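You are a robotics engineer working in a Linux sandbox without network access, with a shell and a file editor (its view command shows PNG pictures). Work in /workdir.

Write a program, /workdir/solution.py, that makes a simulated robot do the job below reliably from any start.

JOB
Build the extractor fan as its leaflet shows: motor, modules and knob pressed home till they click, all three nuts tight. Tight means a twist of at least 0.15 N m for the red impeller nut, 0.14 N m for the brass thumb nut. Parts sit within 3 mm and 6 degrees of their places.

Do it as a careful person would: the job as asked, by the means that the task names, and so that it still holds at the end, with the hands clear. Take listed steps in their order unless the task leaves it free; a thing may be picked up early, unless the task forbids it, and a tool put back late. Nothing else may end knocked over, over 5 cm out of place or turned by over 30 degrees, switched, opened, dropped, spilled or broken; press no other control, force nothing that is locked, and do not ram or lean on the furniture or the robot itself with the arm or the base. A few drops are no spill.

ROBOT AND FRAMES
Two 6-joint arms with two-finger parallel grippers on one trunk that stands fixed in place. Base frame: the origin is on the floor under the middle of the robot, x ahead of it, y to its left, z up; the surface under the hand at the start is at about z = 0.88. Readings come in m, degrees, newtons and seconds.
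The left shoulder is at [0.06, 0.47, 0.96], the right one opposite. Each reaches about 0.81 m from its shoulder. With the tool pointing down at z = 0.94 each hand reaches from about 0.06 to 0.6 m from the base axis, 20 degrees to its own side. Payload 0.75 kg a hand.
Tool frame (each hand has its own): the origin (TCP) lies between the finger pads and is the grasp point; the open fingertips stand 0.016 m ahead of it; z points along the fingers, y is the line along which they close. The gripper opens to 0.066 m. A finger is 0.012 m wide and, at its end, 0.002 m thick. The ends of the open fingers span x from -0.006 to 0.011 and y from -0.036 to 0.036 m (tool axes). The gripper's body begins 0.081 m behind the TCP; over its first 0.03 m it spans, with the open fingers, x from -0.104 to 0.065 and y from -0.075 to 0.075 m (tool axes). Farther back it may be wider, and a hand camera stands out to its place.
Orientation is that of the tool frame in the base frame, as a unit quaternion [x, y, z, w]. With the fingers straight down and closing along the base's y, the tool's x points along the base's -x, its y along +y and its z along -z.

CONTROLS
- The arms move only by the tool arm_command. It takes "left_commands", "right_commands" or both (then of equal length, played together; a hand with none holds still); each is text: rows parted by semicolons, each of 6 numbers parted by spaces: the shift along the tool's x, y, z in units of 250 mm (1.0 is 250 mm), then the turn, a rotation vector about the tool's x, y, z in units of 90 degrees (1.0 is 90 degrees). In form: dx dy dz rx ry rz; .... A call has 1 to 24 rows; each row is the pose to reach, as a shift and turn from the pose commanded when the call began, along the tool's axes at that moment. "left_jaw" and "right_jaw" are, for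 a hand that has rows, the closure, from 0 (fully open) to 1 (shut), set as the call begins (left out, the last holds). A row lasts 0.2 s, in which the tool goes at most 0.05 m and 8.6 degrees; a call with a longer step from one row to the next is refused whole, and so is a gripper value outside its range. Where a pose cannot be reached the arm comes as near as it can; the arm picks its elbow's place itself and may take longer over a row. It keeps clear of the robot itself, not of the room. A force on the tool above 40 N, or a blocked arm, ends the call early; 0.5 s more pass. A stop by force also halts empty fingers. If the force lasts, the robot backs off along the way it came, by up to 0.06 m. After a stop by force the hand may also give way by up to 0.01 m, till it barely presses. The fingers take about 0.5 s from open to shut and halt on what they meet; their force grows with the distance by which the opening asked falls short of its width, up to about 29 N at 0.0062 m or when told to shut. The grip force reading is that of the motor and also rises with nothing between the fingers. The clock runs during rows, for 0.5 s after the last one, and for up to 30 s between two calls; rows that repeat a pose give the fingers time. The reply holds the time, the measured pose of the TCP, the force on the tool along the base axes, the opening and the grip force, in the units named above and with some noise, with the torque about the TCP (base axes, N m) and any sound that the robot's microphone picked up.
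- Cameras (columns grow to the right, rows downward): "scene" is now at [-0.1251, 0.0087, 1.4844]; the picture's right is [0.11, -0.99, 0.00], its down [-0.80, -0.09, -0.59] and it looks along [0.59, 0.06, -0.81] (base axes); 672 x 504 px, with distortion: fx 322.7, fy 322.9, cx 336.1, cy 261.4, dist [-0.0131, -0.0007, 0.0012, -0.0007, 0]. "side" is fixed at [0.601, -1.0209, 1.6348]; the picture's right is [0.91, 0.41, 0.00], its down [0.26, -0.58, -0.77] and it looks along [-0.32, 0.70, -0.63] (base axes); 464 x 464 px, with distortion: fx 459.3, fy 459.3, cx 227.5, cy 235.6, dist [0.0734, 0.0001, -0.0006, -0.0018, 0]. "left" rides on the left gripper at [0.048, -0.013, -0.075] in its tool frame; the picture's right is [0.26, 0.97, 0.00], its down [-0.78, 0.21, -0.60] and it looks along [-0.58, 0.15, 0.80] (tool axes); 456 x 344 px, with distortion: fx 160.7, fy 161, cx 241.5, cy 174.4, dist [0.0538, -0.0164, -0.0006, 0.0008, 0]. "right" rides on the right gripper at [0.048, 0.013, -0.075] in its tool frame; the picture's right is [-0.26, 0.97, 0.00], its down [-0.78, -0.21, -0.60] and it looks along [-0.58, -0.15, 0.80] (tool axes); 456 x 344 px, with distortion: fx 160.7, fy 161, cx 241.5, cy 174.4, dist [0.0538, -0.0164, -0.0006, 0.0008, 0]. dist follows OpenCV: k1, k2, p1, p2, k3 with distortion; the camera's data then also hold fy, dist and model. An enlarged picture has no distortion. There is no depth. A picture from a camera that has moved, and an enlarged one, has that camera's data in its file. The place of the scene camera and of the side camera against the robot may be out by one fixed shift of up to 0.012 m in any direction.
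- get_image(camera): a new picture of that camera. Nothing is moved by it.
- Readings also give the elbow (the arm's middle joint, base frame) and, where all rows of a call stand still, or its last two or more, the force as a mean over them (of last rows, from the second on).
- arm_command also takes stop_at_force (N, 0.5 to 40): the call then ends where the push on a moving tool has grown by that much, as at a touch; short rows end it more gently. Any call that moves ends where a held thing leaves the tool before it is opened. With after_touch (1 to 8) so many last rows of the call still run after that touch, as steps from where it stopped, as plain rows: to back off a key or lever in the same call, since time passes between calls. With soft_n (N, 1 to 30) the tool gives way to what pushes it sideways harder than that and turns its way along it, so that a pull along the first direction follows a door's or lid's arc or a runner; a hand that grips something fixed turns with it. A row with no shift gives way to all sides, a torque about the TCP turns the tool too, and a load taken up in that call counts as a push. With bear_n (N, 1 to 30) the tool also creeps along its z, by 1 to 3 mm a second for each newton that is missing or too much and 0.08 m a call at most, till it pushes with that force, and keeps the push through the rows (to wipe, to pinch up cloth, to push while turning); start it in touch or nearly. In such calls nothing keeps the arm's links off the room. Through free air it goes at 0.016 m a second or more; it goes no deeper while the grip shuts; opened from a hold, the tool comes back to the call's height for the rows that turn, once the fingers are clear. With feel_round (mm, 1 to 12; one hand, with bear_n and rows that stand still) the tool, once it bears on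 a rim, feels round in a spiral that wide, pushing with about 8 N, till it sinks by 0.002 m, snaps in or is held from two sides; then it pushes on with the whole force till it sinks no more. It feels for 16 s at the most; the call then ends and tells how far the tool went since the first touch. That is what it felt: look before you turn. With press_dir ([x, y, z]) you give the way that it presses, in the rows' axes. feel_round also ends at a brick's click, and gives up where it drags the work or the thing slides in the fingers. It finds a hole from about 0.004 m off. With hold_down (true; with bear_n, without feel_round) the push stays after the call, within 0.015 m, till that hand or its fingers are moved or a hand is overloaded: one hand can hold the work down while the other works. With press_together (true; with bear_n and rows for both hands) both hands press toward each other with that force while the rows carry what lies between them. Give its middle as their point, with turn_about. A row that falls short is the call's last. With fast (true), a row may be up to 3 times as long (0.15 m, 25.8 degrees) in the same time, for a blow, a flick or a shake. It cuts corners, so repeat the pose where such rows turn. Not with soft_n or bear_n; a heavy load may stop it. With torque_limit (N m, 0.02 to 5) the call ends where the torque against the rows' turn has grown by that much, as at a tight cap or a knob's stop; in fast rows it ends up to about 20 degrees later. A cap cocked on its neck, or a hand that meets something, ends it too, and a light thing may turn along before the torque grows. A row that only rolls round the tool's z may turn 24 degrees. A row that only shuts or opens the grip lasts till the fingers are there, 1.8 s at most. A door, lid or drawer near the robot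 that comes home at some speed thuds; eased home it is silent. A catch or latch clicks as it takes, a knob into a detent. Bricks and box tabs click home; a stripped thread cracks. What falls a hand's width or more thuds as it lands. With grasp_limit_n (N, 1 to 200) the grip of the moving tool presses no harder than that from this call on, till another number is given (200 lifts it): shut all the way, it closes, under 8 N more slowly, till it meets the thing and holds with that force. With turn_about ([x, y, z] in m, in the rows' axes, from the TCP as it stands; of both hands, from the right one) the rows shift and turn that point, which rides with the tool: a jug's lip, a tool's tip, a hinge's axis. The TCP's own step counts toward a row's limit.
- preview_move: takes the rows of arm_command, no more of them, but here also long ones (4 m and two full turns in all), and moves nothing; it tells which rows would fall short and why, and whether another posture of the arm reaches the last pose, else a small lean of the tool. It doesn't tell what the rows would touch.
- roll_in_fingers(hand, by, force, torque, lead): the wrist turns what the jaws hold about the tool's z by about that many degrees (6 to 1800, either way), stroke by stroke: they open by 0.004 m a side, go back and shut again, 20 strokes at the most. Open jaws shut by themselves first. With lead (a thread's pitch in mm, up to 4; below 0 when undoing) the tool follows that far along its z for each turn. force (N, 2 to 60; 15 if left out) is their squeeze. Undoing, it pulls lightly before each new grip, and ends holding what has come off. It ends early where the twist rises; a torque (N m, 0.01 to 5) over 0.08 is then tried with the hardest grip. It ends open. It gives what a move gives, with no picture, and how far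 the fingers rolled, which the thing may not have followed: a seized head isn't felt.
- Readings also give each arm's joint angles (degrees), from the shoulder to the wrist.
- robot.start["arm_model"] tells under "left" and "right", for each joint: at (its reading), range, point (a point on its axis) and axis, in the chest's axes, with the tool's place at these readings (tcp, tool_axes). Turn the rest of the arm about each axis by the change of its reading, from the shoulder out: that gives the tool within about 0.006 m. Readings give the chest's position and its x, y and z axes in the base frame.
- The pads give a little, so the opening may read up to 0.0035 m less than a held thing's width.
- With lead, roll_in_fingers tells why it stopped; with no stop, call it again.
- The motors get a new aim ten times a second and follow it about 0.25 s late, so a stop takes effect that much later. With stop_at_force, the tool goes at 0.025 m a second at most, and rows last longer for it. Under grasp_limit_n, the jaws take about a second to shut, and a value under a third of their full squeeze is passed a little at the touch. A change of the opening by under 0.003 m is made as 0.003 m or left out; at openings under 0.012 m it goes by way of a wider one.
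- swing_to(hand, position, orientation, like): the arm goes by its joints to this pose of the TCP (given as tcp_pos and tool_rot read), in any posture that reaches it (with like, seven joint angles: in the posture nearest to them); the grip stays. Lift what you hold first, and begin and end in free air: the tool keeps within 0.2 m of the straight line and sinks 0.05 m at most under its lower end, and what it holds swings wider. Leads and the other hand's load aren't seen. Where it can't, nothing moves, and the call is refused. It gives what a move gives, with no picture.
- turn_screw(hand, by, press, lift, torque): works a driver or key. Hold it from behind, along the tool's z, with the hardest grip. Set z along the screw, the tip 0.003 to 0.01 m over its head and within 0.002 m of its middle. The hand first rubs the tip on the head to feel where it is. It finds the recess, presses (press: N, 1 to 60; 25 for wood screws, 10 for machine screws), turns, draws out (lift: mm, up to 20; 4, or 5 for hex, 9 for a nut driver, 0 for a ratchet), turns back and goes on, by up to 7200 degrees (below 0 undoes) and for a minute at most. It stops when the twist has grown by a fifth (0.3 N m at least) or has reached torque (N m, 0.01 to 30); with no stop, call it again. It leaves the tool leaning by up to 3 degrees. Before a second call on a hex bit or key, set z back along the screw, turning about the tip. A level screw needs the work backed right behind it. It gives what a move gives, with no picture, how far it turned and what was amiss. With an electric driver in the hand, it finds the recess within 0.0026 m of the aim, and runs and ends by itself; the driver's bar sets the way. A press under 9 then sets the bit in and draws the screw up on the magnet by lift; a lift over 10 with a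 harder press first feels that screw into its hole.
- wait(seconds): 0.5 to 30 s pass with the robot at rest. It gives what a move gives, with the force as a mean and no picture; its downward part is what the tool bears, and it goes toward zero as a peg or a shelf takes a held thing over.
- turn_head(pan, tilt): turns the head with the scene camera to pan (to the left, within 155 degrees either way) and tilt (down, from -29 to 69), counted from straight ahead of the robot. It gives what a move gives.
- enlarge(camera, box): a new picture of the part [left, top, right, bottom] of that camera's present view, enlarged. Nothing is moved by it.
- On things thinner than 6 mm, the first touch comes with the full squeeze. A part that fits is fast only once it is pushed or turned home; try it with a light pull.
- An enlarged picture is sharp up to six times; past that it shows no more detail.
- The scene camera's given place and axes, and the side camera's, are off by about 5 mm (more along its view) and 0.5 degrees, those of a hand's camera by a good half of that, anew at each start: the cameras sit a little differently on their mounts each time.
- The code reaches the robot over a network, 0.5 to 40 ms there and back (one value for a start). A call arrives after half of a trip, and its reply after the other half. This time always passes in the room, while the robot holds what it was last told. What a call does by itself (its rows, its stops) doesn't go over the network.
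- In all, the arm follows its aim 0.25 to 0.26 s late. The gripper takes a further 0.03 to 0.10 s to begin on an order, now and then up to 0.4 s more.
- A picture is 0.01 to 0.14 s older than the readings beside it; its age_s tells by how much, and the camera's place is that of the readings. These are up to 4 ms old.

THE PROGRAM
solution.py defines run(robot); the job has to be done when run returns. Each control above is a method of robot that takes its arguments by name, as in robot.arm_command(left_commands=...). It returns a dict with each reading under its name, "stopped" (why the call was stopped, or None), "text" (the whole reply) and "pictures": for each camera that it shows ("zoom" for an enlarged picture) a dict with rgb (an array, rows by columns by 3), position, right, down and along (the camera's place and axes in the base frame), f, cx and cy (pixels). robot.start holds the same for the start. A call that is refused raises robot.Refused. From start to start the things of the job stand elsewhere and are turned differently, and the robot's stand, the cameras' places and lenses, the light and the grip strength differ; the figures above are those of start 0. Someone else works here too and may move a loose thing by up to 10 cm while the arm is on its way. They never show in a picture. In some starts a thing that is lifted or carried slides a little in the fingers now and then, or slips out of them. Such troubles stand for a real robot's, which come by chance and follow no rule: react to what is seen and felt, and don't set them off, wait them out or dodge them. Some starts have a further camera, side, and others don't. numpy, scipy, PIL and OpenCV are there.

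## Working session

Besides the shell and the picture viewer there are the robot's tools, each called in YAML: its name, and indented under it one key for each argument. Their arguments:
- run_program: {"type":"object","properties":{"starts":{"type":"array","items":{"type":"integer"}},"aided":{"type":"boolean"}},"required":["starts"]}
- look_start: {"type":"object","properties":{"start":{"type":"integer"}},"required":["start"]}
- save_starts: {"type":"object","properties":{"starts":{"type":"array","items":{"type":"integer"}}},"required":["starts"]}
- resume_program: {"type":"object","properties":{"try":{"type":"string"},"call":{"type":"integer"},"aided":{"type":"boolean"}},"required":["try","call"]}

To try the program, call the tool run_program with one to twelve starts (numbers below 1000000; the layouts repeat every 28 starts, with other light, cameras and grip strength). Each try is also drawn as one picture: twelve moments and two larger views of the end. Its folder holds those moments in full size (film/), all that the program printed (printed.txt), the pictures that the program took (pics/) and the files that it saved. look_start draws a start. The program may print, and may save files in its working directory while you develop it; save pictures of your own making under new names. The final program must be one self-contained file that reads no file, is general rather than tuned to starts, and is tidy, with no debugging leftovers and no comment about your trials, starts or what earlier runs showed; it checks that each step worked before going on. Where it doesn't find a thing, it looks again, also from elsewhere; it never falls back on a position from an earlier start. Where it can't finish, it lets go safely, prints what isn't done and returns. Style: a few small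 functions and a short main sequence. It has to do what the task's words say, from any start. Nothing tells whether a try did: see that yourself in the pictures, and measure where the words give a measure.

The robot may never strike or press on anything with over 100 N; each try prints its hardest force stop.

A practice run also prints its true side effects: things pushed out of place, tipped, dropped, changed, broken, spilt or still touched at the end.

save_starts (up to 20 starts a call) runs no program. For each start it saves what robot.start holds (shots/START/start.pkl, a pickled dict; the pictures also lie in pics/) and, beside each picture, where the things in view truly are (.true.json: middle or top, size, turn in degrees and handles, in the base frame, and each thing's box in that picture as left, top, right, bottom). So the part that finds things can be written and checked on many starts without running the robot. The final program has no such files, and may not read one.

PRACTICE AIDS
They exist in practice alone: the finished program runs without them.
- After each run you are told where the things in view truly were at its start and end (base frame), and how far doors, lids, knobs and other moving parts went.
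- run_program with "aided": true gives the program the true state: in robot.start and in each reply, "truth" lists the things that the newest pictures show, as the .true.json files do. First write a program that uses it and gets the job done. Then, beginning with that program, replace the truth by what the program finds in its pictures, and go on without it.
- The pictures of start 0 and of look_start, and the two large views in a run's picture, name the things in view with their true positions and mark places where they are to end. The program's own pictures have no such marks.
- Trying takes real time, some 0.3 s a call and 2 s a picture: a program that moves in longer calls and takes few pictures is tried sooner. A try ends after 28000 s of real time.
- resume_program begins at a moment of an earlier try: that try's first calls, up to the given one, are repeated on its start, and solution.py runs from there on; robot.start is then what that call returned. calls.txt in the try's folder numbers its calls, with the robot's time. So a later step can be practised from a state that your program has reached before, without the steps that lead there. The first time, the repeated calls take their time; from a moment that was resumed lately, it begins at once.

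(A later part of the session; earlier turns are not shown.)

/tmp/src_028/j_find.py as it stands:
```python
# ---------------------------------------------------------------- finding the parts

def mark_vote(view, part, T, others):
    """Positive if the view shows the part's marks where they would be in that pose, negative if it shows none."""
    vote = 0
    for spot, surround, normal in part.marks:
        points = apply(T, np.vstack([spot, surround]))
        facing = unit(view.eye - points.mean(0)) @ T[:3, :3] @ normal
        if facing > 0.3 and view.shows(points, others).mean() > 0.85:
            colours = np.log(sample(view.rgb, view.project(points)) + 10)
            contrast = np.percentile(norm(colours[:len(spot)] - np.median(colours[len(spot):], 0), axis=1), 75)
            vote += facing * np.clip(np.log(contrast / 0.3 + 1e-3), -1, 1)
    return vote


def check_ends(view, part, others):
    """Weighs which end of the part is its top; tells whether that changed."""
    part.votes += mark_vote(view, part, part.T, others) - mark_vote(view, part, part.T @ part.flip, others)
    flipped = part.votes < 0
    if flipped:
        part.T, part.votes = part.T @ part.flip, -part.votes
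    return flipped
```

```bash
cd /workdir && ls && wc -l src/*.py && ls runs | tail -12
```

```text
data
dev
mont.py
pics
runs
shots
solution.py
src
start0
   76 src/a_geom.py
  154 src/b_shape.py
  244 src/c_parts.py
  220 src/d_view.py
   68 src/e_kin.py
  161 src/f_arm.py
  105 src/g_rig.py
  148 src/h_room.py
  187 src/i_plan.py
  277 src/j_find.py
  252 src/k_hands.py
   89 src/l_nuts.py
  122 src/m_job.py
 2103 total
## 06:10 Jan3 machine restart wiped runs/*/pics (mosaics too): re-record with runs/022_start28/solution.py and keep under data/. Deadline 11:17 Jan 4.
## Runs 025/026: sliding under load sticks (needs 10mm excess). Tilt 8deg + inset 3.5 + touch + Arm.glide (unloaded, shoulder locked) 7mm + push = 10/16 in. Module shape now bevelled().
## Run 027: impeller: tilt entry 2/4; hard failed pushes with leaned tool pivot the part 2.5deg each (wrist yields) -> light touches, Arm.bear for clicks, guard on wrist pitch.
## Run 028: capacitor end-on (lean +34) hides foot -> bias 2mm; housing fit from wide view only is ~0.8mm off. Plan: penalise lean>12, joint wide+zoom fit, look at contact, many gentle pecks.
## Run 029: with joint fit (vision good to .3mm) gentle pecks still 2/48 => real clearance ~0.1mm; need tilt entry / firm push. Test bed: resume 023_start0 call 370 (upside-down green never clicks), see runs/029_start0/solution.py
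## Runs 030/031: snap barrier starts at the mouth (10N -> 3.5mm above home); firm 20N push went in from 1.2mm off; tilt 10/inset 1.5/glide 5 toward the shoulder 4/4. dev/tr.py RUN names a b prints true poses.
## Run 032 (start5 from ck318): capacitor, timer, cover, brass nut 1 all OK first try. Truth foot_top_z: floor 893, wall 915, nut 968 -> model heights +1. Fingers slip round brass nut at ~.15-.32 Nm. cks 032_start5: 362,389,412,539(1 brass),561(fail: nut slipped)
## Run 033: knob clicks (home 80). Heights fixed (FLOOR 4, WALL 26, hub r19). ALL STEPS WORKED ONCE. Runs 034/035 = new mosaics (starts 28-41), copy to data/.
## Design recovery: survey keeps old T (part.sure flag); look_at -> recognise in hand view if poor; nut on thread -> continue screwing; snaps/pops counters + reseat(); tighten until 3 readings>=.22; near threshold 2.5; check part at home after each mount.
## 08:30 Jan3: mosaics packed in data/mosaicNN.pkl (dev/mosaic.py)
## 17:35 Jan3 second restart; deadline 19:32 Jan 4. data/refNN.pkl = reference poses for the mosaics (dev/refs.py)
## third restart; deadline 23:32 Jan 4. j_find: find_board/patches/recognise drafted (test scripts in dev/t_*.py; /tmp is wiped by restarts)
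## 21:40 Jan3: detection works on mosaics (dev/det.sh); survey/seek/inspect/persist/run written, untested on robot
035_start38
035_start39
035_start40
035_start41
036_start1
036_start12
036_start5
036_start9
037_start1
037_start12
037_start5
037_start9
```

```bash
cd /workdir && cat src/j_find.py
```

```text
# ---------------------------------------------------------------- finding the parts

def grid(xs, ys, z=0):
    return np.stack(np.broadcast_arrays(xs[:, None], ys, z), -1)


FOUND, SURE = 0.35, 0.41
STEP = 3 * MM
SOCKETS = Shape().box(17.5, 12.5, FLOOR, 11, GREEN_SOCKET, wall=3).box(17.5, 12.5, FLOOR, 11, BLUE_SOCKET, wall=3)
SPOTS = grid(np.arange(-0.15, 0.21, STEP), np.arange(-0.44, 0.5, STEP))


def wooden(view, points, share):
    """Which points show the board, given that it is the warmest thing among them and takes up at least that share."""
    warmth = view.tones(points) @ [1, -1, 0]
    return abs(warmth - np.quantile(warmth, 1 - share / 2)) < 0.1


def take_tint(rig, lens, view):
    """Notes the board's colour as a camera shows it."""
    points = apply(rig.board, grid(np.linspace(-0.1, 0.1, 30), np.linspace(-0.36, 0.36, 90), MM).reshape(-1, 3))
    points = points[view.shows(points, rig.others())]
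    lens.tint = np.median(view.tones(points[wooden(view, points, 0.4)]), 0)


def find_board(rig):
    """Finds the board as a warm-coloured oblong, and then by its edges."""
    view, cell, guesses = rig.view(), 5 * MM, []
    for yaw in range(-12, 13, 3):
        points = grid(np.arange(0.1, 0.72, cell), np.arange(-0.75, 0.65, cell), BOARD) @ rot(Z * yaw).T
        wood = wooden(view, points, 0.1).astype(float)
        contrast = ndimage.uniform_filter(wood, (45, 152)) - ndimage.uniform_filter(wood, (57, 168))
        k = np.unravel_index(contrast.argmax(), contrast.shape)
        guesses.append((contrast[k], pose(rot(Z * yaw), points[k])))
    contrast, T = max(guesses, key=lambda guess: guess[0])
    fit = register([view], BOARD_SHAPE, T, leeway(1.5 * Z, np.array([5, 10, 0])), keep=4)
    if contrast < 0.07 or fit.score < 0.3:
        rig.call("turn_head", pan=0, tilt=48)
        rig.lenses["scene"] = View(rig.picture("scene", None))
        raise Trouble("the board is not to be seen")
    rig.board = fit.T
    take_tint(rig, rig.lenses["scene"], view)


def coloured(rig, view, part, points):
    """From 0 to 1, how well each point shows the part's colour, unless a known thing of that colour accounts for it."""
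    like = view.likeness(points, part.colour)
    if part.name == "brass nut":
        like = np.maximum(like, 0.6 * (view.tones(points)[..., 2] > np.log(250)))
    alike = [(other.shape, other.T) for other in (rig.housing, *rig.parts)
             if other is not part and other.T is not None and norm(np.subtract(other.colour[0], part.colour[0])[:2]) < 0.2]
    if part is not rig.housing and not rig.cover.mounted:
        alike.append((SOCKETS, rig.housing.T))
    likely = like > 0.1
    if likely.any() and part is not rig.housing:
        like[likely] *= view.shows(view.ground(view.project(points[likely]), COUNTER), alike, 1.5 * MM)
    return like


def patches(rig, views, part):
    """Points where the views show a patch of the part's colour and size, the best ones first."""
    points = apply(rig.board, SPOTS + min(part.skin[:, 2].mean(), 0.03) * Z)
    share = np.max([coloured(rig, view, part, points) for view in views], 0)
    share *= np.where((abs(SPOTS[..., :2]) < [0.115, 0.385]).all(2), 1, 0.5)
    width = part.skin.std(0).mean() * 0.85 / STEP
    patch = ndimage.gaussian_filter(share, width, mode="nearest") - ndimage.gaussian_filter(share, 2 * width, mode="nearest")
    peaks = (patch == ndimage.maximum_filter(patch, int(5 * width))) & (patch > 0.015)
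    return points[peaks][np.argsort(-patch[peaks])]


def hiding(rig, part, T):
    """What may hide a part at T. The housing takes along what is mounted on it."""
    riding = rig.mounted if part is rig.housing else []
    return rig.others(part, *riding) + [(each.shape, T @ each.home) for each in riding]


def surroundings(part, centre, room):
    return centre + (part.radius + room) * np.vstack([np.eye(3), -np.eye(3)])


def colour_match(rig, view, part, T, others):
    """How much of the part's surface in that pose shows its colour."""
    points = apply(T, part.skin[::len(part.skin) // 400 + 1])
    points = points[view.shows(points + unit(view.eye - points) * 1.5 * MM, [(part.shape, T)])]
    seen = view.shows(points, others)
    return coloured(rig, view, part, points)[seen].sum() / ((seen.sum() + len(seen)) / 2) if seen.any() else 0


def edge_match(view, part, T, others):
    """How well the picture's edges follow the part's outline, in all of its directions."""
    points, along = view.outline(part.shape, T)
    clear = view.shows(apply(T, points), others, MM)
    if clear.sum() < 10:
        return 0
    uv, normals = view.trace(points[clear], along[clear], T)
    gap, weight = view.nearest_edges(uv, normals, 2)
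    cell = 1.5 * MM * view.scale(T[:3, 3])
    _, which, crowd = np.unique(np.round(uv / cell), axis=0, return_inverse=True, return_counts=True)
    ways = np.array([toward(a)[:2] for a in range(0, 180, 30)])
    shares = (normals @ ways.T) ** 8 / crowd[which.ravel(), None]
    hits = (weight * np.exp(-(gap / 1.6) ** 2)) @ shares / (shares.sum(0) + 0.02 * shares.sum())
    return np.exp(np.log(hits + 0.01).mean())


def merit(rig, view, part, T):
    """How well the view bears out that the part is at T."""
    others = hiding(rig, part, T)
    return edge_match(view, part, T, others) * colour_match(rig, view, part, T, others) ** 0.2


def grounded(terrain, view, part, T):
    """The pose, moved along the camera's line of sight till it rests on what is there."""
    ray = apply(T, part.middle) - view.eye
    poses = np.tile(T, (125, 1, 1))
    poses[:, :3, 3] += np.outer(np.arange(95, -30, -1) * MM + BOARD - apply(T, part.shape.corners)[:, 2].min(), ray / ray[2])
    lack = terrain.lack(poses, part.coarse, TIGHT)
    return poses[max(np.flatnonzero((lack < 0.5 * MM) & (np.maximum.accumulate(lack) < part.radius)), default=95)]


def recognise(rig, view, part, point):
    """The pose near a point that explains the view best, however the part stands or lies, after its merit."""
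    terrain, guesses = Terrain(rig, part, *(each for each in rig.parts if part is rig.housing or not each.mounted)), []
    wide = leeway(0, np.array([1, 1, 0]) * min(0.3 * part.radius / MM, 25))
    for turn in part.stances():
        T = grounded(terrain, view, part, pose(turn, point - turn @ part.skin.mean(0)))
        search = Search(view, part.shape, T, wide, point, hiding(rig, part, T))
        if len(search.uv) > 10:
            z, step = search.shifts(1)
            T = nudged(T, point, wide @ (z[0] @ search.basis))
            guesses.append((search.scores(z, 0.6 * step + 0.4)[0] + coloured(rig, view, part, apply(T, part.coarse)).mean(), T))
    tilt = 0 if part is rig.housing else 8 if part.radius < 0.05 else 3
    spread = leeway(np.array([tilt, tilt, 6]), np.array([2, 2, 0]) + 0.04 * part.radius / MM)
    found = [(0, None)]
    for _, T in sorted(guesses, key=lambda guess: -guess[0])[:8]:
        for share in (1, 0.4):
            T = grounded(terrain, view, part, T)
            T = register([view], part.shape, T, spread * share, others=hiding(rig, part, T), keep=1).T
        found.append((merit(rig, view, part, T), T))
    return max(found, key=lambda each: each[0])


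def mark_vote(view, part, T, others):
    """Positive if the view shows the part's marks where they would be in that pose, negative if it shows none."""
    vote = 0
    for spot, surround, normal in part.marks:
        points = apply(T, np.vstack([spot, surround]))
        facing = unit(view.eye - points.mean(0)) @ T[:3, :3] @ normal
        if facing > 0.3 and view.shows(points, others).mean() > 0.85:
            colours = np.log(sample(view.rgb, view.project(points)) + 10)
            contrast = np.percentile(norm(colours[:len(spot)] - np.median(colours[len(spot):], 0), axis=1), 75)
            vote += facing * np.clip(np.log(contrast / 0.3 + 1e-3), -1, 1)
    return vote


def check_ends(view, part, others):
    """Weighs which end of the part is its top; tells whether that changed."""
    part.votes += mark_vote(view, part, part.T, others) - mark_vote(view, part, part.T @ part.flip, others)
    flipped = part.votes < 0
    if flipped:
        part.T, part.votes = part.T @ part.flip, -part.votes
    return flipped


def locate(rig, look, views, part):
    """Looks closer at the likeliest patches in some views till one is the part. Tells whether one was."""
    best = (0, None, None)
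    for point in patches(rig, views, part)[:6]:
        if best[0] < SURE:
            view = look(surroundings(part, point, 12 * MM))
            best = max(best, (*recognise(rig, view, part, point), view), key=lambda each: each[0])
    if best[0] > FOUND and part is rig.housing:
        rig.move_housing(pose(rot(Z * heading(best[1][:3, 0])), best[2].ground(best[2].project(best[1][:3, 3]), BOARD)[0]))
    elif best[0] > FOUND:
        part.T, part.votes = best[1], 0
        check_ends(best[2], part, rig.others(part))
    return best[0] > FOUND


def overview(rig):
    """Enlarged views of the head's camera that cover the board and what is round it."""
    return [rig.view(apply(rig.board, strip.reshape(-1, 3))) for strip in np.array_split(SPOTS[::17], 3, axis=1)]


def find_housing(rig):
    if rig.housing.T is not None:
        rig.doubt_housing(2, 3)
        if rig.sight_housing([rig.view(rig.housing.corners)]) is not None:
            return
    if locate(rig, rig.view, overview(rig), rig.housing):
        rig.doubt_housing(2, 20)
        if rig.sight_housing([rig.view(rig.housing.corners)]) is not None:
            return
    raise Trouble("the housing is not to be seen")


def has_moved(rig, part):
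    """Whether the head's camera shows that a part is no longer where it was."""
    others = rig.others(part)
    if rig.lenses["scene"].shows(apply(part.T, part.coarse), others).mean() < 0.6:
        return False
    view = rig.view(surroundings(part, part.centre, 12 * MM))
    return merit(rig, view, part, register([view], part.shape, part.T, leeway(2, 2), others=others).T) < FOUND - 0.03


def survey(rig):
    """Checks with the head's camera where the housing and the loose parts are."""
    park(rig)
    find_housing(rig)
    lost = [part for part in rig.parts if not part.mounted and (part.T is None or has_moved(rig, part))]
    for part in lost:
        part.T = None
    views = overview(rig) if lost else []
    for part in sorted(lost, key=lambda part: -part.radius):
        locate(rig, rig.view, views, part)


def look_from_above(rig, terrain, points, distances, facing=0 * Z):
    """Takes a hand to where its camera sees most of some points, if it can from along that axis. Gives its arm."""
    best, target = (-np.inf, None, None), points.mean(0)
    for arm in rig.arms:
        poses = vantages(arm, target, distances)
        poses = poses[Terrain(rig).admits(shift(-0.02 * Z) @ poses, WIDEST, WIDE)]
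        eyes = (poses @ arm.mount)[:, :3, 3]
        worth = (terrain.in_sight(points, eyes).mean(1) + np.minimum(abs(unit(eyes - target) @ facing), 0.55)
                 - norm(eyes - target, axis=1) - abs(arm.chain.joints(poses) - arm.q).max(1) / 400
                 - norm(target - arm.chain.shoulder))
        if worth.max(initial=-np.inf) > best[0]:
            best = worth.max(), arm, poses[worth.argmax()]
    if best[1] is None:
        raise Trouble("no hand can look there")
    park(rig, best[1])
    travel(*best[1:], gap=WIDEST)
    return best[1]


def seek(rig, parts):
    """Looks for parts with the hands' cameras, first where the head's camera can't see."""
    terrain = Terrain(rig)
    points = apply(rig.board, SPOTS[7:-8:6, 10:-30:6] + 12 * MM * Z).reshape(-1, 3)
    points = points[terrain.in_sight(points, 9 * Z[None])[0]]
    doubt = np.where(terrain.in_sight(points, rig.lenses["scene"].eye[None])[0], 0.15, 1)
    near = norm(points[:, None] - points, axis=2) < 0.07
    for _ in range(8):
        if all(part.T is not None for part in parts):
            return
        chosen = near[(near @ doubt).argmax()]
        with suppress(Trouble):
            arm = look_from_above(rig, terrain, points[chosen & (doubt > 0.9 * doubt[chosen].mean())], (0.13, 0.18))
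            view = arm.view()
            for part in parts:
                if part.T is None:
                    locate(rig, arm.view, [view], part)
            doubt[terrain.in_sight(points, view.eye[None])[0] & view.shows(points) & (norm(points - view.eye, axis=1) < 0.3)] *= 0.1
        doubt[chosen] *= 0.3


def inspect(rig, part):
    """Makes sure from above how a part lies, and whether it sits in its place."""
    distances = np.array([0.07, 0.1, 0.14]) + part.radius
    facing = part.T[:3, :3] @ part.marks[0][2] if part.marks else 0 * Z
    points = apply(part.T, part.coarse[::len(part.coarse) // 60 + 1])
    arm = look_from_above(rig, Terrain(rig, part), points, distances, facing)
    view = arm.view(surroundings(part, part.centre, 15 * MM))
    T = register([view], part.shape, part.T, leeway(4, 3), others=rig.others(part)).T
    worth = merit(rig, view, part, T)
    afresh = recognise(rig, view, part, points.mean(0))
    arm.merits = worth, afresh[0]
    if afresh[0] > worth + 0.02:
        (worth, T), part.votes = afresh, 0
    if worth < FOUND - 0.03:
        part.T, part.mounted = None, False
        raise Trouble(f"the {part.name} is not where it seemed to be")
    part.T = T
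    check_ends(view, part, rig.others(part))
    part.mounted = part.fixing != "click" and part.sits_in(rig.housing.T)
```

```bash
cd /workdir && cat src/a_geom.py src/b_shape.py src/c_parts.py
```

```text
from contextlib import suppress
from copy import copy
from functools import cache

import cv2
import numpy as np
from scipy import ndimage
from scipy.spatial.transform import Rotation

MM = 0.001
X, Y, Z = np.eye(3)
inv = np.linalg.inv
norm = np.linalg.norm


# ---------------------------------------------------------------- poses

def pose(turn=None, at=(0, 0, 0)):
    T = np.eye(4)
    T[:3, :3] = np.eye(3) if turn is None else turn
    T[:3, 3] = at
    return T


def shift(by):
    return pose(at=by)


def rot(vector):
    """Rotation matrix of a rotation vector in degrees."""
    return cv2.Rodrigues(np.radians(np.asarray(vector, float)))[0]


def rotvec(turn):
    return Rotation.from_matrix(turn[:3, :3]).as_rotvec(degrees=True)


def turn_about(point, vector):
    turn = rot(vector)
    return pose(turn, point - turn @ point)


def apply(T, points):
    return points @ T[:3, :3].T + T[:3, 3]


def unit(v):
    return v / (norm(v, axis=-1, keepdims=True) + 1e-12)


def heading(v):
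    return np.degrees(np.arctan2(v[1], v[0]))


def toward(degrees):
    return np.array([np.cos(np.radians(degrees)), np.sin(np.radians(degrees)), 0.0])


def wrap(degrees, period=360):
    return (degrees + period / 2) % period - period / 2


def angle(a, b):
    return np.degrees(np.arctan2(norm(np.cross(a, b)), a @ b))


def swing(a, b):
    """The smallest rotation vector that takes direction a to direction b."""
    return unit(np.cross(a, b)) * angle(a, b)


def between(A, B, share):
    turn = rot(rotvec(B[:3, :3] @ A[:3, :3].T) * share) @ A[:3, :3]
    return pose(turn, A[:3, 3] + (B[:3, 3] - A[:3, 3]) * share)


# ---------------------------------------------------------------- shapes

class Shape:
    """A part in its own frame: solid pieces, and points along the edges that show in pictures.

    It is described in millimetres and kept in metres."""

    FACES = ((0, 1, 2, 3), (4, 5, 6, 7), (0, 1, 5, 4), (1, 2, 6, 5), (2, 3, 7, 6), (3, 0, 4, 7))

    def __init__(self, spacing=2.0):
        self.spacing = spacing
        self.edges = np.zeros((0, 9))  # point, direction along the edge, direction away from the solid
        self.rods = []
        self.tubes = np.zeros((0, 6))
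        self.blocks = np.zeros((0, 6, 4))
        self.corners = np.zeros((0, 3))
        self.hulls = []

    def _mark(self, points, along, away):
        rows = np.hstack(np.broadcast_arrays(points * MM, unit(along), unit(away)))
        self.edges = np.vstack([self.edges, rows])

    def line(self, a, b, away):
        a, b = np.asarray(a, float), np.asarray(b, float)
        n = max(int(norm(b - a) / self.spacing), 1)
        self._mark(a + np.outer((np.arange(n) + 0.5) / n, b - a), b - a, np.asarray(away, float))
        return self

    def circle(self, r, z, at=(0, 0), side=1):
        turns = np.linspace(0, 360, max(int(6.3 * r / self.spacing), 16), endpoint=False)
        out = np.array([toward(a) for a in turns])
        self._mark(out * r + [*at, z], np.cross(Z, out), out * side)
        return self

    def rectangle(self, a, b, z, at=(0, 0), side=1):
        c = np.array([[a, b, 0], [-a, b, 0], [-a, -b, 0], [a, -b, 0]], float)
        for p, q in zip(c, np.roll(c, -1, 0)):
            self.line(p + [*at, z], q + [*at, z], (p + q) * side)
        return self

    def tube(self, r, z0, z1, at=(0, 0), hole=0, rims=(0, 1), sides=True):
        self.tubes = np.vstack([self.tubes, np.array([*at, z0, z1, r, hole]) * MM])
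        ring = np.array([toward(a) for a in range(0, 360, 20)]) * r + [*at, 0]
        self.corners = np.vstack([self.corners, (ring + z0 * Z) * MM, (ring + z1 * Z) * MM])
        if sides:
            self.rods.append(np.array([*at, z0, z1, r]) * MM)
        for z in np.array([z0, z1])[list(rims)]:
            self.circle(r, z, at)
            if hole:
                self.circle(hole, z, at, -1)
        return self

    def block(self, corners, edges=()):
        """A convex piece between two quadrangles; edges are pairs of its corners."""
        c = np.asarray(corners, float)
        planes = []
        for i, j, k, _ in self.FACES:
            n = unit(np.cross(c[j] - c[i], c[k] - c[i]))
            n = n if n @ (c[i] - c.mean(0)) > 0 else -n
            planes.append([*n, (c @ n).max() * MM])
        self.blocks = np.concatenate([self.blocks, [planes]])
        self.corners = np.vstack([self.corners, c * MM])
        self.hulls.append(c * MM)
        for i, j in edges:
            away, along = (c[i] + c[j]) / 2 - c.mean(0), unit(c[j] - c[i])
            self.line(c[i], c[j], away - along * (away @ along))
        return self

    def slab(self, a, b, z0, z1, at=(0, 0)):
        signs = ((1, 1), (-1, 1), (-1, -1), (1, -1))
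        return self.block([[at[0] + i * a, at[1] + j * b, z] for z in (z0, z1) for i, j in signs])

    def box(self, a, b, z0, z1, at=(0, 0), wall=0, inner_foot=True):
        if wall:
            for s in (-1, 1):
                self.slab(wall / 2, b, z0, z1, (at[0] + s * (a - wall / 2), at[1]))
                self.slab(a, wall / 2, z0, z1, (at[0], at[1] + s * (b - wall / 2)))
            for z in (z1, z0)[:1 + inner_foot]:
                self.rectangle(a - wall, b - wall, z, at, -1)
        else:
            self.slab(a, b, z0, z1, at)
        self.rectangle(a, b, z0, at).rectangle(a, b, z1, at)
        for i in (-1, 1):
            for j in (-1, 1):
                x, y = at[0] + i * a, at[1] + j * b
                self.line((x, y, z0), (x, y, z1), (i, j, 0))
        return self

    def bevelled(self, a, b, height, bevel):
        """A box that stands on the origin, with its edges bevelled."""
        for k, normal in enumerate((X, Y, Z)):
            half = np.array([a, b, height / 2]) - bevel * (1 - normal)
            self.slab(*half[:2], height / 2 - half[2], height / 2 + half[2])
            u, v = np.delete(np.diag(half), k, 0)
            for side in (normal, -normal):
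                face = side * half + height / 2 * Z + [u + v, v - u, -u - v, u - v]
                for p, q in zip(face, np.roll(face, -1, 0)):
                    self.line(p, q, side + unit(p + q - 2 * face.mean(0)) / 2)
        return self

    def skin(self, spacing):
        """Points all over the surface, that many millimetres apart."""
        def steps(length):
            return np.linspace(0, 1, int(length / MM / spacing) + 2)

        patches = []
        for a, b, c, d in (hull[list(face)] for hull in self.hulls for face in self.FACES):
            u, v = steps(max(norm(b - a), norm(c - d)))[:, None, None], steps(max(norm(d - a), norm(c - b)))[:, None]
            patches.append(((a + u * (b - a)) * (1 - v) + (d + u * (c - d)) * v).reshape(-1, 3))
        for x, y, z0, z1, r, hole in self.tubes:
            rings = [(r, z0 + (z1 - z0) * t) for t in steps(z1 - z0)]
            rings += [(hole + (r - hole) * t, z) for t in steps(r - hole) for z in (z0, z1)]
            for radius, z in rings:
                t = 2 * np.pi * steps(2 * np.pi * radius)
                patches.append(np.column_stack([x + radius * np.cos(t), y + radius * np.sin(t), z + 0 * t]))
        points = np.vstack(patches)
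        return points[np.unique(np.round(points / (0.5 * spacing * MM)), axis=0, return_index=True)[1]]

    def edges_from(self, eye):
        """The fixed edges and the outlines of the round pieces, as seen from eye."""
        rows = [self.edges]
        for x, y, z0, z1, r in self.rods:
            d = eye - [x, y, eye[2]]
            if norm(d) > 1.5 * r:
                n = max(int((z1 - z0) / MM / self.spacing), 2)
                heights = z0 + (np.arange(n) + 0.5) / n * (z1 - z0)
                for s in (-1, 1):
                    out = toward(heading(d) + s * np.degrees(np.arccos(r / norm(d))))
                    points = out * r + [x, y, 0] + np.outer(heights, Z)
                    rows.append(np.hstack(np.broadcast_arrays(points, Z, out)))
        return np.vstack(rows)

    def cuts(self, a, b, grow=-0.05 * MM):
        """Which of the segments from a to b pass through the shape, grown by that much."""
        d = b - a + 1e-9
        hit = np.zeros(len(d), bool)
        if len(self.blocks):
            normals, offsets = self.blocks[..., :3].reshape(-1, 3), self.blocks[..., 3].ravel()
            rate = (d @ normals.T).reshape(len(d), -1, 6)
            t = (offsets + grow - a @ normals.T).reshape(len(d), -1, 6) / rate
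            enter = np.where(rate < 0, t, 0).max(2).clip(min=0)
            leave = np.where(rate > 0, t, 1).min(2).clip(max=1)
            hit |= (enter < leave).any(1)
        if len(self.tubes):
            x, y, z0, z1, r, hole = self.tubes.T
            ta, tb = (z0 - grow - a[:, 2:]) / d[:, 2:], (z1 + grow - a[:, 2:]) / d[:, 2:]
            enter, leave = np.minimum(ta, tb).clip(min=0), np.maximum(ta, tb).clip(max=1)
            px, py, dx, dy = a[:, :1] - x, a[:, 1:2] - y, d[:, :1], d[:, 1:2]
            nearest = np.clip(-(px * dx + py * dy) / (dx * dx + dy * dy), enter, leave)
            near, first, last = (np.hypot(px + t * dx, py + t * dy) for t in (nearest, enter, leave))
            hit |= ((enter < leave) & (near < r + grow) & (np.maximum(first, last) > hole - grow)).any(1)
        return hit


# ---------------------------------------------------------------- the fan's parts and the gripper

SEAT, STUDS = (-27, 0), ((75, 50), (-75, -50))
GREEN_SOCKET, BLUE_SOCKET, ROUND_SOCKET = (47, 40), (60, -2), (58, -43)
FLOOR, WALL = 4, 26
WIDEST = 0.066
DOWN = np.diag([-1.0, 1, -1])
FINGERTIP, TIP_EDGES = 15.9, (-1.8, 8.55)
PAD_MIDDLE = 3.4


def housing_shape():
    s = Shape(2.5).slab(87, 62, 0, FLOOR).box(90, 65, 0, WALL, wall=3, inner_foot=False).rectangle(87, 62, FLOOR, side=-1)
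    for at in (GREEN_SOCKET, BLUE_SOCKET):
        s.box(17.5, 12.5, FLOOR, 11, at, wall=3)
    s.tube(26.5, FLOOR, 11, SEAT, hole=22.5).tube(13.2, FLOOR, 11, ROUND_SOCKET, hole=10.6)
    for at in STUDS:
        s.tube(5, FLOOR, 33, at).tube(2.8, 33, 91, at, rims=(1,))
    return s


def impeller_shape():
    s = Shape().tube(15.7, 0, 28, hole=4.2, rims=(1,))
    blade = np.array([[x, y, 8.3 + 0.4 * y] for x, y in ((13, -4.9), (41.2, -14.7), (41.2, 14.4), (13, 4.8))])
    for k in range(7):
        corners = blade @ rot(Z * k * 360 / 7).T
        s.block(np.vstack([corners - 1.2 * Z, corners]), [(4, 5), (5, 6), (6, 7)])
    return s


def motor_shape():
    s = Shape(1.5).tube(22, 0.4, 21.9).tube(21, 21.9, 23, rims=(1,), sides=False).tube(3.5, 23, 61.5)
    return s.circle(22.1, 7.8).circle(22.1, 16.7).circle(17.85, 23).circle(19.05, 23)


def cover_shape(s, z):
    """Adds the cover to a shape, with its rim at that height."""
    s.box(90, 65, z, z + 53).tube(19, z + 53, z + 67, SEAT, rims=(1,))
    for k, r in enumerate((44.4, 37.6, 34.2, 30.6, 26.8, 23.3)):
        s.circle(r, z + 53, SEAT, (-1) ** (k + 1))
    for at in STUDS:
        s.circle(3.5, z + 53, at, -1)
    return s.circle(4.1, z + 53, BLUE_SOCKET, -1)


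def brass_nut_shape():
    return Shape(1).tube(11, 0.5, 12.2, hole=3.3, rims=(0,)).tube(10.3, 12.2, 13, hole=3.3, rims=(1,), sides=False)


def cap_shape(r, height):
    return Shape(1).tube(r, 0, height - 1.5, rims=(0,)).tube(0.93 * r, height - 1.5, height, rims=(1,), sides=False)


def capacitor_shape():
    s = Shape(1.5).tube(8.9, 0, 1, rims=(0,), sides=False).tube(10, 1, 41)
    return s.tube(8.9, 41, 42, rims=(1,), sides=False).circle(7.1, 42.1)


def end_mark(z, inner, outer):
    """Points on a spot in the middle of an end face, points round that spot, and the way that they face."""
    ring = np.array([toward(a) for a in range(0, 360, 30)])
    return [((np.vstack([ring * inner, ring * inner / 2]) + z * Z) * MM, (ring * outer + z * Z) * MM, Z if z else -Z)]


def label_marks():
    band = np.array([[x, 0, z] for x in range(-10, 11) for z in (34, 35, 36, 37)]) * MM
    return [(band + 9 * MM * side, band + 9 * MM * (side - Z), side) for side in (Y, -Y)]


def finger_sections(gap, side):
    """The corners of a finger's cross-sections, from its tip to the gripper's body."""
    sections = ((FINGERTIP, *TIP_EDGES, 0, 0.62), (-34.6, -19.6, 18.9, 5, 22.2), (-50, -24, 30, 6, 29), (-81, -24, 31, 8, 30))
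    return np.array([[[x, side * (gap / MM / 2 + u), z] for x, u in ((a, near), (b, near), (b, far), (a, far))]
                     for z, a, b, near, far in sections])


def finger_shape(gap, pieces=(0, 1, 2)):
    s = Shape(1.5)
    for side in (-1, 1):
        sections = finger_sections(gap, side)
        for k in pieces:
            s.block(np.vstack(sections[k:k + 2]), [(0, 1), (0, 4), (2, 6)] if k == 0 else [])
    return s


@cache
def gripper_points(gap):
    """Points on the fingers' front halves, and on the rest of the hand with its cameras."""
    body = finger_shape(gap, (1,)).slab(33, 75, -112, -81).slab(38, 23, -130, -84, (-70, 0))
    body.slab(17, 28, -98, -73, (50, 0)).slab(36, 36, -235, -215)
    return finger_shape(gap, (0,)).skin(4), body.skin(9)


# Colours against the board's, in logarithms: red over green, blue over green, brightness. Each with its spread.
COLOURS = {
    "white": ((-0.145, 0.25, 0.05), (0.04, 0.05, 0.3)), "grey": ((-0.145, 0.27, -0.57), (0.05, 0.07, 0.22)),
    "steel": ((-0.11, 0.23, -0.85), (0.07, 0.1, 0.27)), "black": ((-0.15, 0.29, -1.3), (0.07, 0.1, 0.32)),
    "red": ((0.9, 0.22, -0.25), (0.3, 0.2, 0.5)), "green": ((-0.62, -0.19, -0.4), (0.2, 0.15, 0.5)),
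    "yellow": ((0, -0.68, 0), (0.07, 0.24, 0.45)), "blue": ((-0.55, 0.72, -0.4), (0.15, 0.2, 0.5)),
    "brass": ((0.13, -0.57, -0.45), (0.12, 0.24, 0.6))}


class Part:
    """A part of the fan: its shape, its place in the housing, how it is gripped, and where it is.

    It looks the same after each of so many folds of a turn. Its marks tell one end from the other.
    To press it home, the fingers straddle whatever stands out of its top."""

    def __init__(self, name, colour, shape, grips, home=(0, 0, 0), depth=0, fixing=None, folds=24, top=0, straddle=0, marks=()):
        self.name, self.colour, self.shape, self.grips, self.marks = name, COLOURS[colour], shape, grips, marks
        self.home, self.depth = shift(np.array(home) * MM), depth * MM
        self.fixing, self.top, self.straddle = fixing, top * MM, straddle * MM
        self.round, self.spins = folds > 2, np.array([pose(rot(Z * k * 360 / folds)) for k in range(folds)])
        self.skin, self.coarse = shape.skin(1.8), shape.skin(8)
        self.middle = (shape.corners.min(0) + shape.corners.max(0)) / 2
        self.radius = norm(shape.corners - self.middle, axis=1).max()
        self.flip = turn_about(self.middle, 180 * X)
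        self.T, self.votes, self.mounted, self.done = None, 0, False, False

    @property
    def centre(self):
        return apply(self.T, self.middle)

    @property
    def corners(self):
        return apply(self.T, self.shape.corners)

    def stances(self):
        """The ways in which it may be turned: upright, and if it is small, propped on an edge or lying."""
        spins = range(0, 51, 13) if self.name == "impeller" else [0] if self.round else range(0, 360 // len(self.spins), 10)
        if self.radius < 0.02:
            tilts = ((32, 360, 36), (62, 360, 45), (90, 180, 20))
        elif self.radius < 0.03:
            tilts = ((35, 360, 45), (68, 360, 24), (90, 180, 15))
        else:
            tilts = ((20, 360, 60), (90, 360, 15), (112, 360, 24)) * (self.fixing == "click")
        return [rot(Z * spin) for spin in spins] + [rot(Z * a) @ rot(X * tilt) @ rot(Z * spin) for tilt, end, step in tilts
                                                    for a in range(0, end, step) for spin in (0, 90)[:2 - self.round]]

    def resting(self, turn, point):
        """The pose in which the part, turned so, rests on the level of a point with its middle above it."""
        corners = (self.shape.corners - self.middle) @ turn.T
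        return pose(turn, point - turn @ self.middle - Z * corners[:, 2].min())

    def unspun(self, T):
        """The same pose, with a round part turned about its axis so that its y is level."""
        up = T[2, :3]
        return T @ pose(rot(Z * heading(up))) if self.round and up[2] < 0.995 else T

    def aligned(self, T, like):
        """The same pose, with the part turned about its axis to be most like another pose."""
        if self.round:
            return pose(rot(swing(like[:3, 2], T[:3, 2])) @ like[:3, :3], T[:3, 3])
        return max(T @ self.spins, key=lambda spun: spun[:3, 0] @ like[:3, 0])

    def sits_in(self, housing):
        """Whether the part is in its place in a housing with that pose; a nut may still be up on its thread."""
        off = inv(housing @ self.home) @ self.aligned(self.T, housing @ self.home)
        return norm(off[:2, 3]) < 4 * MM and norm(rotvec(off)) < 9 and off[2, 3] < 3.5 * MM + self.depth * (self.fixing == "thread")


class Grip:
    """A pose of the tool in a part's frame: the pads lie on a point, and the tool leans from the part's axis."""

    DEPTH = 11

    def __init__(self, point, direction, width, lean, pad=PAD_MIDDLE, roll=0):
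        self.point, self.width, self.lean = np.array(point) * MM, width * MM, abs(roll) or lean
        self.opening, self.ajar = self.width + 16 * MM, self.width + 7 * MM
        turn = rot(Z * direction) @ rot(X * roll) @ rot(Y * lean) @ DOWN
        self.T = pose(turn, self.point - turn @ [pad, 0, self.DEPTH + 2 * bool(roll)] * MM)

    def at(self, T):
        """This grip as it really came out."""
        grip = copy(self)
        grip.T = T
        return grip


SLIGHT, STEEP, FROM_BEHIND = (0, 12, 24, 34), (40, 46, 54), (70, 90, 110, 128)


def leaning(point, direction, width, leans=SLIGHT):
    return [Grip(point, direction, width, lean) for lean in sorted({*leans, *(-lean for lean in leans)})]


def side_grips(widths, high, middle, low, length=None):
    """Grips for a part that may stand, lie or be upside down; widths go round it in quarter turns."""
    grips, long = [], high - middle > 5
    for k, width in enumerate(widths):
        grips += leaning((0, 0, high), 90 * k, width, SLIGHT + STEEP)
        grips += leaning((0, 0, middle), 90 * k, width, (SLIGHT + STEEP) * long + FROM_BEHIND)
        grips += leaning((0, 0, low), 90 * k, width, (78, 90, 102) * long + (134, 146))
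        grips += leaning((0, 0, high), 90 * k, width, (78, 90, 102) * long)
        if length:
            leans = (0, 12, -12, 25, -25, 40, -40) if len(widths) > 1 else (0,)
            grips += [Grip((0, 0, length / 2), 90 * k, length, lean, pad, roll)
                      for lean in leans for roll in (90, -90) for pad in ((-1, 8) if long else (PAD_MIDDLE,))]
    return grips


def nut_grips(width, height):
    """The first one has the nut on the tool's axis, for turning it."""
    others = [grip for grip in side_grips([width], 0.63 * height, 0.5 * height, 0.4 * height, height) if grip.lean]
    return [Grip((0, 0, 0.63 * height), 0, width, 0, pad=0), *others]


def hub_grips(z):
    return [grip for direction in range(0, 360, 20) for grip in leaning((*SEAT, z + 60), direction, 38)]


def open_housing():
    walls = [((x, y, 20), 0) for x in (-45, 0, 45) for y in (-63.5, 63.5)]
    walls += [((x, y, 20), 90) for x in (-88.5, 88.5) for y in (-25, 0, 25)]
    grips = [grip for point, a in walls for flip in (0, 180) for grip in leaning(point, a + flip, 3)]
    return Part("housing", "white", housing_shape(), grips, folds=1)


def closed_housing():
    return Part("housing", "white", cover_shape(housing_shape(), WALL), hub_grips(WALL), folds=1)


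def fan_parts():
    """The parts, in the order in which they go on."""
    ring = Shape(3).tube(52, 0, 47.6, hole=48.7)
    humidity = Shape(1.5).bevelled(14, 9, 43, 0.7)
    timer = Shape(1.5).bevelled(14, 9, 58.3, 0.7).tube(3, 58.3, 85)
    return [
        Part("duct ring", "grey", ring, leaning((0, 50.4, 37), 0, 3.3), (*SEAT, FLOOR), 13),
        Part("motor", "steel", motor_shape(), side_grips([44], 15, 12, 9), (*SEAT, FLOOR), 7, "click", top=23, straddle=22),
        Part("impeller", "black", impeller_shape(), leaning((0, 0, 22), 0, 31.5), (*SEAT, 28), 38, top=28, straddle=16),
        Part("red nut", "red", cap_shape(12.05, 14.8), nut_grips(24, 14.8), (*SEAT, 56), 9, "thread", top=15,
             marks=end_mark(0, 2.4, 8)),
        Part("humidity module", "green", humidity, side_grips([18, 28], 33, 23, 10, 43), (*GREEN_SOCKET, FLOOR), 7, "click", 2, 43,
             marks=label_marks()),
        Part("capacitor", "yellow", capacitor_shape(), side_grips([20], 33, 23, 10, 42), (*ROUND_SOCKET, FLOOR), 7, "click", top=42,
             marks=end_mark(42, 5, 8)),
        Part("timer module", "blue", timer, side_grips([18, 28], 48, 34, 12), (*BLUE_SOCKET, FLOOR), 7, "click", 2, 58, 10),
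        Part("cover", "white", cover_shape(Shape(3), 0), hub_grips(0), (0, 0, WALL), 16, folds=1),
        *(Part("brass nut", "brass", brass_nut_shape(), nut_grips(22, 13), (*at, 79), 12, "thread") for at in STUDS),
        Part("knob", "blue", cap_shape(9.05, 14), side_grips([18], 8.8, 7, 5.5, 14), (*BLUE_SOCKET, 80), 9, "click", top=14,
             marks=end_mark(0, 2, 6))]
```

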